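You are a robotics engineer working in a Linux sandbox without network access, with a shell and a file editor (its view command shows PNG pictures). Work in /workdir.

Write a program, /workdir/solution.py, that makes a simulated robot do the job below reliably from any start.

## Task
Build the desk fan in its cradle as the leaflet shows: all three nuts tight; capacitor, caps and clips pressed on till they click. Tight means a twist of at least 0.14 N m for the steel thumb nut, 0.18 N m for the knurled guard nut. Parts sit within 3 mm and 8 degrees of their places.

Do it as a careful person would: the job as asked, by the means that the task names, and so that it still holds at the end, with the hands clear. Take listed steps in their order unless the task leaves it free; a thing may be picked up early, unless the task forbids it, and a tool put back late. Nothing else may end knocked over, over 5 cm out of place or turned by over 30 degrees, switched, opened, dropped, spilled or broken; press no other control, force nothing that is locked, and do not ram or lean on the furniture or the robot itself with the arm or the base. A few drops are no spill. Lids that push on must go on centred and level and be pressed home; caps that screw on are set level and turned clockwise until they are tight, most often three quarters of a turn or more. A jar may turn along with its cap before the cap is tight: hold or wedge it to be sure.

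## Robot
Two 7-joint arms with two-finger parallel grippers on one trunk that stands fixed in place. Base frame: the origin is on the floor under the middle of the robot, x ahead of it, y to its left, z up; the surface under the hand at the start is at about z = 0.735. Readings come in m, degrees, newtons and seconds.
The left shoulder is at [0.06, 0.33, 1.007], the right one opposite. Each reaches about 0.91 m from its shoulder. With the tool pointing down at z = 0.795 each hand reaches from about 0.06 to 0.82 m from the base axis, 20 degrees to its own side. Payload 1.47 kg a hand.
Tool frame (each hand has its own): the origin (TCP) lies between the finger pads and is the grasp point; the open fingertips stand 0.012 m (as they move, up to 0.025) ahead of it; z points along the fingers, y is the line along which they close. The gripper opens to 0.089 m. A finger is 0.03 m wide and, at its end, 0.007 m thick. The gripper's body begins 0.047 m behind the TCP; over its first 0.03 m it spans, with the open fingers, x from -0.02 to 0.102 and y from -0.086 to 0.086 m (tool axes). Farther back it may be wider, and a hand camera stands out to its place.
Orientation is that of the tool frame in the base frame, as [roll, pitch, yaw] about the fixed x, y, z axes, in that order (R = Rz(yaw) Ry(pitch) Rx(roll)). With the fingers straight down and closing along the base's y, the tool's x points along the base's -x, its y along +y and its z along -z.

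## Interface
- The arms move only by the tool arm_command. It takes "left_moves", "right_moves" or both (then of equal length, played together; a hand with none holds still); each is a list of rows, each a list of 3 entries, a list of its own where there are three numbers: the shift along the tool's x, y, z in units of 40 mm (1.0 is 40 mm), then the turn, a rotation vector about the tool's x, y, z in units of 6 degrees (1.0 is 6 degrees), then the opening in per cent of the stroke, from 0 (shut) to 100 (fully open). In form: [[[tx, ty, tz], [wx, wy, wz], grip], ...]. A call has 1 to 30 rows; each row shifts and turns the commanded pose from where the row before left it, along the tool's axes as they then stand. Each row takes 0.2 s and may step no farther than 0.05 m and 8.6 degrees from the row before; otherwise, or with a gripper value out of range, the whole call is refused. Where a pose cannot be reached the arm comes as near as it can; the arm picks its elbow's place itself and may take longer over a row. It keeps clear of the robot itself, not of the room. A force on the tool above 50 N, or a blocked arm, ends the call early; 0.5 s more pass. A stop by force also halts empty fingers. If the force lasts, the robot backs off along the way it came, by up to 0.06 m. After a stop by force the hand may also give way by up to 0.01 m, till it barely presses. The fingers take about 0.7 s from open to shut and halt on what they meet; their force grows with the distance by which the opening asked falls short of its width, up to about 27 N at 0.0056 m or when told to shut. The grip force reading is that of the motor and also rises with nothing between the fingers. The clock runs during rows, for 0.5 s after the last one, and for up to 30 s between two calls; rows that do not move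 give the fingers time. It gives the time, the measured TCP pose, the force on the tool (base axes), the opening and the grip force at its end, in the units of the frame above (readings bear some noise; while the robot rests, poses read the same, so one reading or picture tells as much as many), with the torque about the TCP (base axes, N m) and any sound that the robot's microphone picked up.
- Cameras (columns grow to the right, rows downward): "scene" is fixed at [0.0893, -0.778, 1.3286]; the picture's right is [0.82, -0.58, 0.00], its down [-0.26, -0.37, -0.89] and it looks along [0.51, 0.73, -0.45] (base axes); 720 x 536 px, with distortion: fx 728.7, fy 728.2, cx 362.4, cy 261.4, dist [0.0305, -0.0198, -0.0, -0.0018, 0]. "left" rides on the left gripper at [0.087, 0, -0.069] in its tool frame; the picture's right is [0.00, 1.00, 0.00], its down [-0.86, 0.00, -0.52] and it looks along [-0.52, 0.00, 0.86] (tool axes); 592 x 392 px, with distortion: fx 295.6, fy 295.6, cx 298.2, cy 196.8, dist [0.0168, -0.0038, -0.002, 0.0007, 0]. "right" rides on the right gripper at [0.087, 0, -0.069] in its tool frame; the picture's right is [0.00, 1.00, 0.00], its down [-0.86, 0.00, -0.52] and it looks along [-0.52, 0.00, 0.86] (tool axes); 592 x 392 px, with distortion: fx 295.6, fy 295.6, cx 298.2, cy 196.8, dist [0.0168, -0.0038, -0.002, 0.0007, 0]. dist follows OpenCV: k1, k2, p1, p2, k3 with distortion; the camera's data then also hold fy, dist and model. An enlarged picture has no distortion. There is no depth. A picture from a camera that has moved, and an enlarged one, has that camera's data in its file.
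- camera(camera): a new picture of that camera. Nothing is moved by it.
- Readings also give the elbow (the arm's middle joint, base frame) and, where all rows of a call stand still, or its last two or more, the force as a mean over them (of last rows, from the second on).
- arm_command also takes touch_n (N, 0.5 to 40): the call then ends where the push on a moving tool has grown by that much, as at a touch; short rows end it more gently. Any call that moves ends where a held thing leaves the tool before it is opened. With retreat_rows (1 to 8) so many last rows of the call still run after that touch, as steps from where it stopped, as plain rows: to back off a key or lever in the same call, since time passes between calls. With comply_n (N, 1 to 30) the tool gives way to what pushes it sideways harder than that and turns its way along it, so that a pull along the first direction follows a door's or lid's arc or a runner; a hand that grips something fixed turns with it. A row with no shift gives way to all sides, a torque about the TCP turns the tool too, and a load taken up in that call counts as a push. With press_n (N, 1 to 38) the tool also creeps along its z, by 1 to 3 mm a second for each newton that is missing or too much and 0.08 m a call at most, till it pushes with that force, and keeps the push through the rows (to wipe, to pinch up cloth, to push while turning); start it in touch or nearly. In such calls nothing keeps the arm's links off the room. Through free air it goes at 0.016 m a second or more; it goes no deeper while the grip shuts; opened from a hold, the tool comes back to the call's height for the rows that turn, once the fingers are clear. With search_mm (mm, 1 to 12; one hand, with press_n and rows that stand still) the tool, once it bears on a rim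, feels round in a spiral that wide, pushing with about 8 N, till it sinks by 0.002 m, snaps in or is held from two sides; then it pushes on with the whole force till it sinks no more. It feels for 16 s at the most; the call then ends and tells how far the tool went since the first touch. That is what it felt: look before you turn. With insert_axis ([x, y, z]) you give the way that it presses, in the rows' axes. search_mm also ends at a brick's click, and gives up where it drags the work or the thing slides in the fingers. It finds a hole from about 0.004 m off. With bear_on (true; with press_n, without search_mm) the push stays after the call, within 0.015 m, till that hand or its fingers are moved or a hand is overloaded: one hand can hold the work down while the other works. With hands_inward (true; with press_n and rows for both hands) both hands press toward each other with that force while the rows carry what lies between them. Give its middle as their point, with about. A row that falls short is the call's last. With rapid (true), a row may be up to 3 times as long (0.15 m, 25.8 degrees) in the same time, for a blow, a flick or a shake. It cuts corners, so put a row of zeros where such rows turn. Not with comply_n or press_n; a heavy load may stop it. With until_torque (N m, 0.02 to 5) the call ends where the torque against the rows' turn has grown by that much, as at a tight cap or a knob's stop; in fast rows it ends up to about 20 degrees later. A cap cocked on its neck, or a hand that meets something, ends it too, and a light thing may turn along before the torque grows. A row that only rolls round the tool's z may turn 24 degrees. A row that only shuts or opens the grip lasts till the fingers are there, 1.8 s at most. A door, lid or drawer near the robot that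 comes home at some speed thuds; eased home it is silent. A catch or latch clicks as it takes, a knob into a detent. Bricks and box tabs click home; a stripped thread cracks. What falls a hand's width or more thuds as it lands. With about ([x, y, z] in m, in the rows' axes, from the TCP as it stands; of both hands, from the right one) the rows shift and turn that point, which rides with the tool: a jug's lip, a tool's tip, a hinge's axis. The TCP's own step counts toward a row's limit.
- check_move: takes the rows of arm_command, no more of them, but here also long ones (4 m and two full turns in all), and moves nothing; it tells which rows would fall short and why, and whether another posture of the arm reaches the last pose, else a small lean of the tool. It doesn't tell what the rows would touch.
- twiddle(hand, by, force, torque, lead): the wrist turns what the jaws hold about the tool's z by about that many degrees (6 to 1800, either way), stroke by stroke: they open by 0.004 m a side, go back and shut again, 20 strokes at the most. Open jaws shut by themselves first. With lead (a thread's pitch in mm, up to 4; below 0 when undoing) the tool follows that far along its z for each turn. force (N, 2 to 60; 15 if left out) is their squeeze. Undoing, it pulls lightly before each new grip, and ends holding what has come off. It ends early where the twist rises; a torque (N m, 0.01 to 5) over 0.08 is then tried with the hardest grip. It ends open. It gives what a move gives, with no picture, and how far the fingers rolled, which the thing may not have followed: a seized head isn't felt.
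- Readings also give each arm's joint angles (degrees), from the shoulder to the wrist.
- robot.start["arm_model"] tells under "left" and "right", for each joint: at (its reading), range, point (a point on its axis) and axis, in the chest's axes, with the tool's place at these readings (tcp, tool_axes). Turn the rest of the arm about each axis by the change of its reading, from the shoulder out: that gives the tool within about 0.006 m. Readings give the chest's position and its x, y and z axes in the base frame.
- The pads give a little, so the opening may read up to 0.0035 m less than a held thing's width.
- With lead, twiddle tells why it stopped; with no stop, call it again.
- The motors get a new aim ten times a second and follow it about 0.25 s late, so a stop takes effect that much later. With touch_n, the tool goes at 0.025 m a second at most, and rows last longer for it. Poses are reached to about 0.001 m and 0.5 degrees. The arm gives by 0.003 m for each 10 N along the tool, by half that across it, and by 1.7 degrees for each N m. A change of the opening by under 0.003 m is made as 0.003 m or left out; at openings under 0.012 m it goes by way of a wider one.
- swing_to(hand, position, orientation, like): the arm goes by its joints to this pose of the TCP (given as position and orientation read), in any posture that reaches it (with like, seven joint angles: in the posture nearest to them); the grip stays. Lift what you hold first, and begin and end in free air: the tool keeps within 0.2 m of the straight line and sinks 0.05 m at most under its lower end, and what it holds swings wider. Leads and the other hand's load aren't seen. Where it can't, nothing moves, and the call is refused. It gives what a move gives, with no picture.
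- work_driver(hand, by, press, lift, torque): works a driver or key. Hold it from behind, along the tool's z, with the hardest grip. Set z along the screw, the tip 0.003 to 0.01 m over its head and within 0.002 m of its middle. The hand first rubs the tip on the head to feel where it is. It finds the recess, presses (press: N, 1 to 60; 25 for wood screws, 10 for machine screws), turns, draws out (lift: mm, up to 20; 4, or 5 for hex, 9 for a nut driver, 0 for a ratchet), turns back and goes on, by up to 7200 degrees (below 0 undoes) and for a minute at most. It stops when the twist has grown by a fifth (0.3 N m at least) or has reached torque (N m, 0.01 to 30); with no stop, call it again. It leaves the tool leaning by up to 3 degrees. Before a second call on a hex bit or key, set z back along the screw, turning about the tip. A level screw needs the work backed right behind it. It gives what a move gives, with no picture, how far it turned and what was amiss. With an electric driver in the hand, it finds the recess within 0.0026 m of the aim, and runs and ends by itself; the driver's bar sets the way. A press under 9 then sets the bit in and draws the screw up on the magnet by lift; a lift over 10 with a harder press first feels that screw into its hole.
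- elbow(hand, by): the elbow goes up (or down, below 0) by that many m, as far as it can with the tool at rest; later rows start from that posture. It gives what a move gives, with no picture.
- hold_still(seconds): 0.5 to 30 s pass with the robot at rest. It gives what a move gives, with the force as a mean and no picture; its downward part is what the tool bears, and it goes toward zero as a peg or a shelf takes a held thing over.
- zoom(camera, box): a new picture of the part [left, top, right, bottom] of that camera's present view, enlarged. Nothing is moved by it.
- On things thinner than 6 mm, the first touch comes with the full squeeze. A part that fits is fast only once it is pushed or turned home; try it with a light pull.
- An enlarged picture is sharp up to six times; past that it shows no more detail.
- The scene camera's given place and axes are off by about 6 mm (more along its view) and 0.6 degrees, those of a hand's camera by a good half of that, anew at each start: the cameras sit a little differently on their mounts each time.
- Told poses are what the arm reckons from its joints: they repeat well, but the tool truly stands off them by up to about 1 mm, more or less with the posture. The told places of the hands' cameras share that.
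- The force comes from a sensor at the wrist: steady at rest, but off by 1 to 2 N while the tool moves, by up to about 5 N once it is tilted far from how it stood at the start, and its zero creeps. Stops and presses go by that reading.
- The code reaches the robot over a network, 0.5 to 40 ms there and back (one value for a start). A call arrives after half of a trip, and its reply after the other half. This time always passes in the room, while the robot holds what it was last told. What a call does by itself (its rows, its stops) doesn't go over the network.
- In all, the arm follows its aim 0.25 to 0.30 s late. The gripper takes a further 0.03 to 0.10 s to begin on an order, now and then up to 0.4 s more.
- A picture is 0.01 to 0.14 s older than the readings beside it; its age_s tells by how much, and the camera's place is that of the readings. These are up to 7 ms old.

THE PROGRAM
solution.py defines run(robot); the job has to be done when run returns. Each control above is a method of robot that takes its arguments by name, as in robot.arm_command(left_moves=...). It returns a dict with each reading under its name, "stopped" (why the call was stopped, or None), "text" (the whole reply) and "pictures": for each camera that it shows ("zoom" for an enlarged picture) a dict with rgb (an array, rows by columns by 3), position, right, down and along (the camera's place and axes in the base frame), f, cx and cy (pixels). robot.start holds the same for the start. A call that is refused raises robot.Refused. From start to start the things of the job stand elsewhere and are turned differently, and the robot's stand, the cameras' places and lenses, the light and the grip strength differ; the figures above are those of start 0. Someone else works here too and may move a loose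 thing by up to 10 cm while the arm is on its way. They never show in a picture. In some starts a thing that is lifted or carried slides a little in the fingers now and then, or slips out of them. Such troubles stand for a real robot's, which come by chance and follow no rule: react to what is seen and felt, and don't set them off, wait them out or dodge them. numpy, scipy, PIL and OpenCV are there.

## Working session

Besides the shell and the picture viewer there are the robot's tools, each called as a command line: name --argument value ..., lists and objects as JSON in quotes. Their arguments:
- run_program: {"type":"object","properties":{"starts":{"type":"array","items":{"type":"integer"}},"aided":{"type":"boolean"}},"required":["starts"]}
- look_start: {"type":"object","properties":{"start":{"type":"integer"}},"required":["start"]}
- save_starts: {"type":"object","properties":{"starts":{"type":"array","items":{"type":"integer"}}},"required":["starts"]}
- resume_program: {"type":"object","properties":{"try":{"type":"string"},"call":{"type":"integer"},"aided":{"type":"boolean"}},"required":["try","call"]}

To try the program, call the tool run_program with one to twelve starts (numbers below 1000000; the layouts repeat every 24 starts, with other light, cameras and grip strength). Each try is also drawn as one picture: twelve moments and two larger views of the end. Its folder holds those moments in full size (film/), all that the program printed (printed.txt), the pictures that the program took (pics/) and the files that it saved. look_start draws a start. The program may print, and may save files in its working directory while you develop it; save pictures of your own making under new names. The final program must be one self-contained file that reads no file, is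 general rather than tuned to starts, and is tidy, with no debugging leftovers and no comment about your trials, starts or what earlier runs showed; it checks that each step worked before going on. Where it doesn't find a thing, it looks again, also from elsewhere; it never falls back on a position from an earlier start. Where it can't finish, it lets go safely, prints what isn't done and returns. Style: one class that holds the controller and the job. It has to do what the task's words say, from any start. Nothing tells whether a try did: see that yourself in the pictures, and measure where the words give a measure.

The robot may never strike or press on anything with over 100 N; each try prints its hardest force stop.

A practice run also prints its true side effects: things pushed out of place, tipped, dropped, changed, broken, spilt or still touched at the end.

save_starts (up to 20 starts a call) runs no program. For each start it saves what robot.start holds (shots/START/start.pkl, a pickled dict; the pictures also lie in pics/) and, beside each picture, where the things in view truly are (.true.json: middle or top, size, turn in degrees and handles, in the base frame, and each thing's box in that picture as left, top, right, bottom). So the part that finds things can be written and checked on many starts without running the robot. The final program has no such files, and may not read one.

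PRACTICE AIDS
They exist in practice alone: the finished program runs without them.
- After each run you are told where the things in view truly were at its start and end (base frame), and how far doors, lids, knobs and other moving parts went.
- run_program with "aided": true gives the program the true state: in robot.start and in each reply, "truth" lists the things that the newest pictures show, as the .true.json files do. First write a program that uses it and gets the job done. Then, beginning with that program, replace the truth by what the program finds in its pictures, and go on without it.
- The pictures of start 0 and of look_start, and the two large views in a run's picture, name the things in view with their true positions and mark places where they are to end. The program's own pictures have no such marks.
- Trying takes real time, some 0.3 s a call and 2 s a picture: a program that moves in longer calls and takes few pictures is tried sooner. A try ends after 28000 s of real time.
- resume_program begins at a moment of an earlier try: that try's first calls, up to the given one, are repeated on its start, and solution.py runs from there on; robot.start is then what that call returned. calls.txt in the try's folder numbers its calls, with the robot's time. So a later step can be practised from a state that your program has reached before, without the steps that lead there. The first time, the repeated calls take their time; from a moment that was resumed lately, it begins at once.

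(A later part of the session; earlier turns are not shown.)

run_program --starts '[27,34,35,36]' --aided true

```text
start 27: the program ran to its end; ended at 3692 s after 1757 calls; force stops 0; side effects: none; picture: runs/023_start27/film.png
truly, at the start (base frame, m): bronze bush middle [0.766, 0.136, 0.741], turned 67.0 degrees; oil wick ring middle [0.473, 0.179, 0.739], turned -87.0 degrees; motor stator middle [0.483, -0.042, 0.753], turned -5.0 degrees; motor rotor middle [0.775, 0.048, 0.752], turned -88.0 degrees; thrust collar middle [0.617, 0.229, 0.74], turned -30.0 degrees; spacer sleeve middle [0.562, 0.21, 0.741], turned 61.0 degrees; spacer sleeve middle [0.591, -0.03, 0.741], turned 116.0 degrees; motor end bell middle [0.397, -0.142, 0.754], turned -178.0 degrees; rear fan guard middle [0.76, 0.348, 0.757], turned -90.0 degrees; fan propeller middle [0.584, 0.348, 0.744], turned -98.0 degrees; front fan guard middle [0.729, -0.148, 0.754], turned -5.0 degrees; steel thumb nut middle [0.532, -0.17, 0.741], turned -176.0 degrees; steel thumb nut middle [0.464, -0.242, 0.741], turned 131.0 degrees; motor capacitor middle [0.426, 0.278, 0.743], turned 125.0 degrees; knurled guard nut middle [0.404, 0.137, 0.74], turned -163.0 degrees; spinner cap middle [0.702, 0.202, 0.742], turned 138.0 degrees
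truly, at the end (base frame, m): bronze bush middle [0.768, 0.054, 0.741], turned 75.0 degrees; oil wick ring middle [0.64, 0.093, 0.76], turned -118.0 degrees; motor stator middle [0.64, 0.094, 0.785], turned 90.0 degrees; motor rotor middle [0.64, 0.093, 0.816], turned -100.0 degrees; thrust collar middle [0.64, 0.093, 0.799], turned -28.0 degrees; spacer sleeve middle [0.64, 0.141, 0.801], turned 8.0 degrees; spacer sleeve middle [0.64, 0.045, 0.801], turned 87.0 degrees; motor end bell middle [0.64, 0.092, 0.826], turned -90.0 degrees; rear fan guard middle [0.64, 0.092, 0.853], turned -90.0 degrees; fan propeller middle [0.64, 0.083, 0.857], turned -91.0 degrees; front fan guard middle [0.641, 0.092, 0.88], turned 90.0 degrees; steel thumb nut middle [0.64, 0.141, 0.818], turned 115.0 degrees; steel thumb nut middle [0.64, 0.045, 0.818], turned 152.0 degrees; motor capacitor middle [0.59, 0.093, 0.763], turned 90.0 degrees; knurled guard nut middle [0.64, 0.092, 0.839], turned -158.0 degrees; spinner cap middle [0.64, 0.093, 0.874], turned 138.0 degrees
Setback: the fingers did not close on the bronze bush.
Setback: the fingers did not close on the bronze bush.
Setback: the fingers did not close on the bronze bush.
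Setback: the fingers did not close on the bronze bush.
Setback: the fingers did not close on the bronze bush.
Setback: the fingers did not close on the bronze bush.
Setback: the fingers did not close on the bronze bush.
Setback: the bronze bush is not between the fingers.
Setback: the fingers did not close on the bronze bush.
Setback: the fingers did not close on the bronze bush.
Setback: the fingers did not close on the bronze bush.
Setback: the fingers did not close on the bronze bush.
Setback: the spacer sleeve was dropped on purpose.
Setback: the spacer sleeve was dropped on purpose.
Setback: the thumb nut was dropped on purpose.
Setback: the capacitor was dropped on purpose.
Setback: the rear guard has slipped out of the fingers.
Setback: the rear guard was dropped on purpose.
Setback: the guard nut was dropped on purpose.
Setback: the propeller was dropped on purpose.
Setback: the spinner cap was dropped on purpose.
Setback: the guard clip was dropped on purpose.
Setback: the fingers did not close on the guard clip.
Setback: the guard clip is not seen on its seat.
The fan is built.

start 34: the program ran to its end; ended at 7489 s after 3384 calls; force stops 0; side effects: none; picture: runs/023_start34/film.png
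truly, at the start (base frame, m): bronze bush middle [0.429, -0.201, 0.741], turned 100.0 degrees; oil wick ring middle [0.546, -0.046, 0.739], turned -104.0 degrees; motor stator middle [0.575, -0.172, 0.753], turned 0.0 degrees; motor rotor middle [0.488, 0.033, 0.752], turned 89.0 degrees; thrust collar middle [0.473, -0.024, 0.74], turned 172.0 degrees; spacer sleeve middle [0.405, 0.113, 0.741], turned -98.0 degrees; spacer sleeve middle [0.609, -0.115, 0.741], turned 28.0 degrees; motor end bell middle [0.589, -0.281, 0.754], turned 2.0 degrees; rear fan guard middle [0.714, 0.245, 0.757], turned -89.0 degrees; fan propeller middle [0.547, 0.29, 0.744], turned 90.0 degrees; front fan guard middle [0.778, -0.302, 0.754], turned 5.0 degrees; steel thumb nut middle [0.558, -0.411, 0.741], turned 74.0 degrees; steel thumb nut middle [0.415, -0.243, 0.741], turned 134.0 degrees; motor capacitor middle [0.594, 0.098, 0.743], turned 41.0 degrees; knurled guard nut middle [0.709, 0.013, 0.74], turned -33.0 degrees; spinner cap middle [0.795, 0.035, 0.742], turned 63.0 degrees
truly, at the end (base frame, m): bronze bush middle [0.64, -0.007, 0.762], turned 113.0 degrees; oil wick ring middle [0.641, -0.006, 0.76], turned -74.0 degrees; motor stator middle [0.64, -0.007, 0.785], turned 89.0 degrees; motor rotor middle [0.64, -0.008, 0.817], turned -103.0 degrees; thrust collar middle [0.64, -0.007, 0.8], turned 175.0 degrees; spacer sleeve middle [0.64, 0.041, 0.801], turned -142.0 degrees; spacer sleeve middle [0.641, -0.055, 0.801], turned 174.0 degrees; motor end bell middle [0.64, -0.007, 0.826], turned 90.0 degrees; rear fan guard middle [0.639, -0.007, 0.853], turned -99.0 degrees; fan propeller middle [0.647, -0.002, 0.857], turned 38.0 degrees; front fan guard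 middle [0.746, 0.067, 0.84], turned 162.0 degrees; steel thumb nut middle [0.64, -0.055, 0.818], turned -175.0 degrees; motor capacitor middle [0.59, -0.007, 0.763], turned -90.0 degrees; knurled guard nut middle [0.64, -0.007, 0.839], turned -16.0 degrees; spinner cap middle [0.64, -0.008, 0.874], turned 95.0 degrees; rim clip middle [0.39, 0.0, 0.743], turned 60.0 degrees
Setback: the rotor is not where it was.
Setback: the spacer sleeve was dropped on purpose.
Setback: the spacer sleeve has slipped out of the fingers.
Setback: the thumb nut was dropped on purpose.
Setback: the rear guard was dropped on purpose.
solution.py:786: RuntimeWarning: Mean of empty slice.
  return maps.ravel()[(patch @ [1, maps.shape[2]])[:, None] + offsets].mean(1) / 255
  ret = um.true_divide(
Setback: the guard nut was dropped on purpose.
Setback: the guard nut is not seen on its seat.
Setback: the guard nut is not seen on its seat.
Setback: the guard nut is not seen on its seat.
Setback: the front guard was dropped on purpose.
Setback: the front guard would not go home.
Setback: the guard clip did not click.
Setback: the guard clip did not click.
Setback: the guard clip is not seen on its seat.
Setback: the guard clip did not click.
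Setback: the guard clip is not seen on its seat.
Setback: the guard clip has slipped out of the fingers.
Setback: the guard clip did not click.
Setback: the guard clip did not click.
Setback: the guard clip did not click.
Setback: the guard clip was dropped on purpose.
Setback: the guard clip did not click.
Setback: the guard clip has slipped out of the fingers.
Setback: the guard clip did not click.
Setback: the guard clip did not click.
Setback: the guard clip was dropped on purpose.
Setback: the guard clip did not click.
Setback: the guard clip did not click.
Setback: the guard clip did not click.
Setback: the guard clip did not click.
Setback: the guard clip did not click.
Setback: the guard clip did not click.
Setback: the guard clip did not click.
Setback: the guard clip did not click.
Setback: the guard clip did not click.
Setback: the badge cap did not click.
Setback: the badge cap did not stay as it was set down.
Setback: the badge cap did not click.
Setback: the badge cap was dropped on purpose.
Setback: there is no room to take the badge cap.
Setback: there is no room to take the badge cap.
Setback: there is no room to take the badge cap.
Setback: there is no room to take the badge cap.
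Setback: there is no room to take the badge cap.
Setback: there is no room to take the badge cap.
Setback: there is no room to take the badge cap.
Setback: there is no room to take the badge cap.
The fan is built.

start 35: the program ran to its end; ended at 4796 s after 1896 calls; force stops 0; side effects: none; picture: runs/023_start35/film.png
truly, at the start (base frame, m): bronze bush middle [0.496, -0.291, 0.741], turned 4.0 degrees; oil wick ring middle [0.587, -0.219, 0.739], turned -166.0 degrees; motor stator middle [0.481, -0.374, 0.753], turned -148.0 degrees; motor rotor middle [0.639, -0.214, 0.752], turned -178.0 degrees; thrust collar middle [0.485, -0.167, 0.74], turned 90.0 degrees; spacer sleeve middle [0.655, -0.244, 0.741], turned 110.0 degrees; spacer sleeve middle [0.444, -0.207, 0.741], turned 167.0 degrees; motor end bell middle [0.423, 0.011, 0.754], turned -127.0 degrees; rear fan guard middle [0.751, 0.283, 0.757], turned 12.0 degrees; fan propeller middle [0.51, 0.233, 0.744], turned -161.0 degrees; front fan guard middle [0.673, -0.359, 0.754], turned -2.0 degrees; steel thumb nut middle [0.519, -0.234, 0.741], turned 72.0 degrees; steel thumb nut middle [0.448, -0.086, 0.741], turned 96.0 degrees; motor capacitor middle [0.351, -0.215, 0.743], turned -126.0 degrees; knurled guard nut middle [0.631, 0.033, 0.74], turned -161.0 degrees; spinner cap middle [0.684, -0.042, 0.742], turned 128.0 degrees
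truly, at the end (base frame, m): bronze bush middle [0.59, -0.057, 0.762], turned 36.0 degrees; oil wick ring middle [0.591, -0.057, 0.76], turned -136.0 degrees; motor stator middle [0.589, -0.057, 0.785], turned -90.0 degrees; motor rotor middle [0.59, -0.057, 0.817], turned -121.0 degrees; thrust collar middle [0.59, -0.057, 0.8], turned 97.0 degrees; spacer sleeve middle [0.59, -0.104, 0.801], turned -112.0 degrees; spacer sleeve middle [0.59, -0.009, 0.801], turned -143.0 degrees; motor end bell middle [0.431, 0.0, 0.753], turned -156.0 degrees; rear fan guard middle [0.751, 0.283, 0.757], turned 12.0 degrees; fan propeller middle [0.51, 0.233, 0.744], turned -161.0 degrees; front fan guard middle [0.673, -0.359, 0.754], turned -2.0 degrees; steel thumb nut middle [0.519, -0.234, 0.741], turned 72.0 degrees; steel thumb nut middle [0.448, -0.086, 0.741], turned 96.0 degrees; motor capacitor middle [0.371, -0.138, 0.748], turned 90.0 degrees; knurled guard nut middle [0.531, 0.101, 0.74], turned -102.0 degrees; spinner cap middle [0.37, -0.236, 0.742], turned 113.0 degrees
Setback: the thrust collar was dropped on purpose.
Setback: the spacer sleeve is not between the fingers.
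Setback: the spacer sleeve was dropped on purpose.
Setback: the spacer sleeve was dropped on purpose.
Setback: the end bell was dropped on purpose.
Setback: there is no room to take the end bell.
Setback: there is no room to take the end bell.
Setback: there is no room to take the end bell.
Setback: there is no room to take the end bell.
Setback: there is no room to take the end bell.
Setback: there is no room to take the end bell.
Setback: there is no room to take the end bell.
Setback: there is no room to take the end bell.
Setback: there is no room to take the end bell.
Setback: there is no room to take the end bell.
Setback: there is no room to take the end bell.
Stopped: the end bell could not be fitted. Not fitted: end bell, thumb nut, thumb nut, capacitor, rear guard, guard nut, propeller, spinner cap, front guard, guard clip, guard clip, badge cap

start 36: the program ran to its end; ended at 5757 s after 2886 calls; force stops 0; side effects: none; picture: runs/023_start36/film.png
truly, at the start (base frame, m): bronze bush middle [0.53, 0.002, 0.741], turned -82.0 degrees; oil wick ring middle [0.758, -0.216, 0.739], turned -49.0 degrees; motor stator middle [0.378, -0.254, 0.753], turned 161.0 degrees; motor rotor middle [0.771, -0.131, 0.752], turned 96.0 degrees; thrust collar middle [0.447, 0.025, 0.74], turned 79.0 degrees; spacer sleeve middle [0.44, -0.147, 0.741], turned 56.0 degrees; spacer sleeve middle [0.528, -0.048, 0.741], turned -99.0 degrees; motor end bell middle [0.513, -0.404, 0.754], turned -100.0 degrees; rear fan guard middle [0.76, 0.148, 0.757], turned -90.0 degrees; fan propeller middle [0.437, 0.169, 0.744], turned 68.0 degrees; front fan guard middle [0.742, -0.397, 0.754], turned 3.0 degrees; steel thumb nut middle [0.629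, -0.223, 0.741], turned -13.0 degrees; steel thumb nut middle [0.523, -0.169, 0.741], turned 86.0 degrees; motor capacitor middle [0.731, -0.063, 0.743], turned -139.0 degrees; knurled guard nut middle [0.566, 0.166, 0.74], turned 123.0 degrees; spinner cap middle [0.592, 0.075, 0.742], turned -142.0 degrees
truly, at the end (base frame, m): bronze bush middle [0.64, -0.107, 0.762], turned -79.0 degrees; oil wick ring middle [0.64, -0.106, 0.76], turned 28.0 degrees; motor stator middle [0.64, -0.107, 0.785], turned 90.0 degrees; thrust collar middle [0.639, -0.107, 0.8], turned 56.0 degrees; spacer sleeve middle [0.64, -0.155, 0.801], turned 79.0 degrees; spacer sleeve middle [0.641, -0.059, 0.801], turned -112.0 degrees; motor end bell middle [0.64, -0.107, 0.826], turned -91.0 degrees; rear fan guard middle [0.64, -0.107, 0.853], turned -95.0 degrees; fan propeller middle [0.647, -0.102, 0.857], turned 36.0 degrees; front fan guard middle [0.764, -0.244, 0.757], turned 100.0 degrees; steel thumb nut middle [0.64, -0.155, 0.818], turned -3.0 degrees; steel thumb nut middle [0.64, -0.059, 0.818], turned 109.0 degrees; motor capacitor middle [0.59, -0.107, 0.763], turned 90.0 degrees; knurled guard nut middle [0.64, -0.107, 0.839], turned 78.0 degrees; spinner cap middle [0.64, -0.107, 0.874], turned -156.0 degrees; rim clip middle [0.565, -0.018, 0.743], turned 101.0 degrees
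Setback: the spacer sleeve was dropped on purpose.
Setback: the end bell was dropped on purpose.
Setback: the thumb nut was dropped on purpose.
Setback: the guard nut is not seen on its seat.
Setback: the guard nut is not seen on its seat.
Setback: the guard nut is not seen on its seat.
Setback: the guard nut is not seen on its seat.
Setback: the spinner cap was dropped on purpose.
Setback: the guard clip was dropped on purpose.
Setback: the fingers did not close on the guard clip.
Setback: the guard clip did not click.
Setback: the guard clip did not click.
Setback: the guard clip did not click.
Setback: the guard clip did not click.
Setback: the guard clip did not click.
Setback: the guard clip did not click.
Setback: the guard clip did not click.
Setback: the guard clip did not click.
Setback: the guard clip did not click.
Setback: the guard clip did not click.
Setback: the guard clip was dropped on purpose.
Setback: the guard clip did not click.
Setback: the guard clip did not click.
Setback: the guard clip did not click.
Setback: the guard clip did not click.
Setback: the guard clip did not click.
Setback: the guard clip did not click.
Setback: the guard clip did not click.
Setback: the guard clip did not click.
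Setback: the guard clip did not click.
Setback: the guard clip did not click.
Setback: the guard clip did not click.
Setback: the badge cap did not click.
Setback: the badge cap was dropped on purpose.
Setback: the left hand did not get where it was sent.
Setback: the badge cap was not found.
Setback: the badge cap was not found.
Setback: the badge cap was not found.
Setback: the badge cap was not found.
Setback: the badge cap was not found.
Setback: the badge cap was not found.
Setback: the badge cap was not found.
Setback: the badge cap was not found.
Setback: the badge cap was not found.
The fan is built.
```

```bash
cd /workdir
ALL=1 N=14 W=200 dev/ls 023_start27 "take bronze" "PRINT" | head -12; grep -h "take bronze" runs/023_start27/log.txt | sed -E 's/ +/ /g' | cut -c1-130 | head -30 | tail -12
```

```text
 take bronze bush [764.6 141.3 740.9] (left, 6.7, -12, 8, 7.3, open, 24, az, -15, -30)
 #102 l 24 t 244.40 [765.6 140.5 824.9] F [0.7, 0.1, 0.0] T 0.00 az -15 j3 -7 w 43.90 0.00 
 fit33 take bronze bush sup 0.57 col 1.00 d [0.7 -5.3 -0.1] [0. 0. -0.] at [42.8 -125.8 -0.1] slant 0.00
 #104 l 4 t 245.80 [766.5 134.6 788. ] F [0.3, -0.1, -0.1] T 0.02 az -15 j3 -7 w 24.10 0.20 
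 #105 l 4 {touch_n: 6} t 247.20 [766. 136.1 769.4] F [0.3, -0.1, 0.5] T 0.02 az -15 j3 -7 w 24.10 0.00 
 fit34 take bronze bush sup 0.59 col 1.00 d [-0.3 0. -0.1] [-0. -0. 0.] at [42.9 -125.4 -0.2] slant 0.00
 #107 l 1 t 248.50 [766.8 135.8 771.4] F [-0.2, 0.1, 3.4] T 0.02 az -15 j3 -7 w 0.00 17.60 
 #108 l 1 t 249.40 [767.1 135.9 769.6] F [0.9, -0.1, 0.1] T 0.01 az -15 j3 -7 w 24.10 0.00 
PRINT Setback: the fingers did not close on the bronze bush.
 take bronze bush [769.2 140.4 741.6] (left, 6.9, -12, 8, 7.3, open, 24, az, -15, -30)
 #140 l 26 t 324.80 [770.7 139.4 825.8] F [1.0, 0.0, -0.1] T 0.01 az -15 j3 23 w 43.60 0.10 
 fit40 take bronze bush sup 0.56 col 1.00 d [0.3 0.2 -0.1] [0. 0. -0.] at [47.5 -130. 0.6] slant 0.00
 take bronze bush [774.2 126.7 741.5] ('left', 7.1, -12, 8, 7.3, 'open', 24, 'az', -15, -30)
 fit68 take bronze bush sup 0.57 col 1.00 d [ 0.7 0.4 -0.1] [ 0. 0. -0.] at [ 33.9 -135.5 0.5] slant 0.00
 fit69 take bronze bush sup 0.53 col 1.00 d [-0.6 -0.1 -0.1] [-0. 0. 0.] at [ 33.8 -134.9 0.4] slant 0.00
 take bronze bush [774.5 120.8 741.3] ('left', 7.2, -12, 8, 7.3, 'open', 24, 'az', -15, -30)
 fit73 take bronze bush sup 0.55 col 1.00 d [-0.2 -0.5 -0.1] [ 0. 0. -0.] at [ 27.2 -134.9 0.3] slant 0.00
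 fit74 take bronze bush sup 0.00 col 0.00 d [0. 0. 0.] [0. 0. 0.] at [ 27.2 -134.9 0.3] slant 0.00
 take bronze bush [758.5 58.4 741.5] ('left', 7.4, -12, 8, 7.3, 'open', 24, 'az', -15, -30)
 fit78 take bronze bush sup 0.57 col 1.00 d [ 0. -0.1 -0.1] [ 0. 0. -0.] at [ -34.9 -119.2 0.5] slant 0.00
 fit79 take bronze bush sup 0.50 col 1.00 d [-0.1 0.1 -0.1] [-0. 0. -0.] at [ -34.8 -119.2 0.4] slant 0.00
 take bronze bush [761.6 61.4 741.2] ('left', 7.4, -12, 8, 7.3, 'open', 24, 'az', -15, -30)
 fit82 take bronze bush sup 0.56 col 1.00 d [ 0.2 0.2 -0.1] [-0. 0. 0.] at [ -31.6 -122.4 0.2] slant 0.00
 fit83 take bronze bush sup 0.52 col 1.00 d [-0.3 0.2 -0. ] [-0. 0. -0.] at [ -31.4 -122.2 0.1] slant 0.00
```

```bash
cd /workdir; wc -l src/*.py; ls runs | tail -20; cat dev/mk; cat dev/ev; cat dev/ls
```

```text
  100 src/a_head.py
  137 src/b_shape.py
  110 src/c_hand.py
  254 src/d_parts.py
  283 src/e_vision.py
  187 src/f_control.py
  231 src/g_look.py
  125 src/h_plan.py
  326 src/i_job.py
 1753 total
013_start0
014_start0
015_start0
016_start0
017_start0
018_start0
019_start0
020_start0
021_start1
021_start4
021_start5
021_start8
022_start11
022_start12
022_start3
022_start5
023_start27
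023_start34
023_start35
023_start36
#!/bin/bash
# dev/mk [last] [run-dir checkpoint[:first]] [extra]
cd /workdir; cat src/*.py dev/tail.py > solution.py; python3 -m py_compile solution.py || exit 1
python3 - "$@" <<'P'
import sys,json,re
a=sys.argv[1:]; c={}
if a: c['last']=int(a[0])
if len(a)>2:
    k=a[2].split(':')
    c['ck']=f'/workdir/runs/{a[1]}/ck_{k[0]}.pkl'; c['first']=int(k[-1])
    print(re.findall(f'== checkpoint {k[0]} call.*',open(f'/workdir/runs/{a[1]}/log.txt').read()))
if len(a)>3: c['extra']=a[3]
import os
c.update(json.loads(os.environ.get('CFG','{}')))
json.dump(c,open('/workdir/dev/cfg.json','w'))
P
#!/bin/bash
# dev/ev run-dir : events only
grep -E "^STEP|^ take |DROP|hunt|RETRIEVE|HELPED|PRINT|SKIPPED|^END|Traceback|Error|plan_relay.*array|insert" /workdir/runs/$1/log.txt | sed -E "s/np.float64//g; s/array//g; s/  +/ /g; s/\[ /[/g; s/\. / /g; s/\.\]/]/g; s/'//g; s/, open.*//; s/PRINT Setback: the/!/; s/ plan_relay [0-9]*s/ relay/" | uniq | cut -c1-${W:-130}
#!/bin/bash
# dev/ls run from-pattern to-pattern : short log
d=$(ls -d /workdir/runs/$1* | tail -1)
sed -n "/${2:-.}/,/${3:-^END}/p" $d/log.txt | grep -v '^ *File\|^    [a-z~^]\|^  *[~^]\|^== check' | sed 's/np.float64//g' | { [ -n "$ALL" ] && cat || grep -v "arm_c . [0-9]*  t.*[0-9]  *$\|swing . 0  t.*[0-9]  *$\|'touch_n': [56]} t.*[0-9]  *$\|'until_torque': 0.11} t.*[0-9]  *$"; } | sed "s/stopped in row/row/; s/ (left hand)//; s/ (right hand)//; s/the left tool //; s/the right tool //; s/  */ /g; s/\[ /[/g; s/'//g; s/arm_c //; s/the torque grew by the amount.*/TORQUE/; s/{went since[^}]*}//; s/thumb //; s/guard clip/clip/" | cut -c1-${W:-170} | head -${N:-70}
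```

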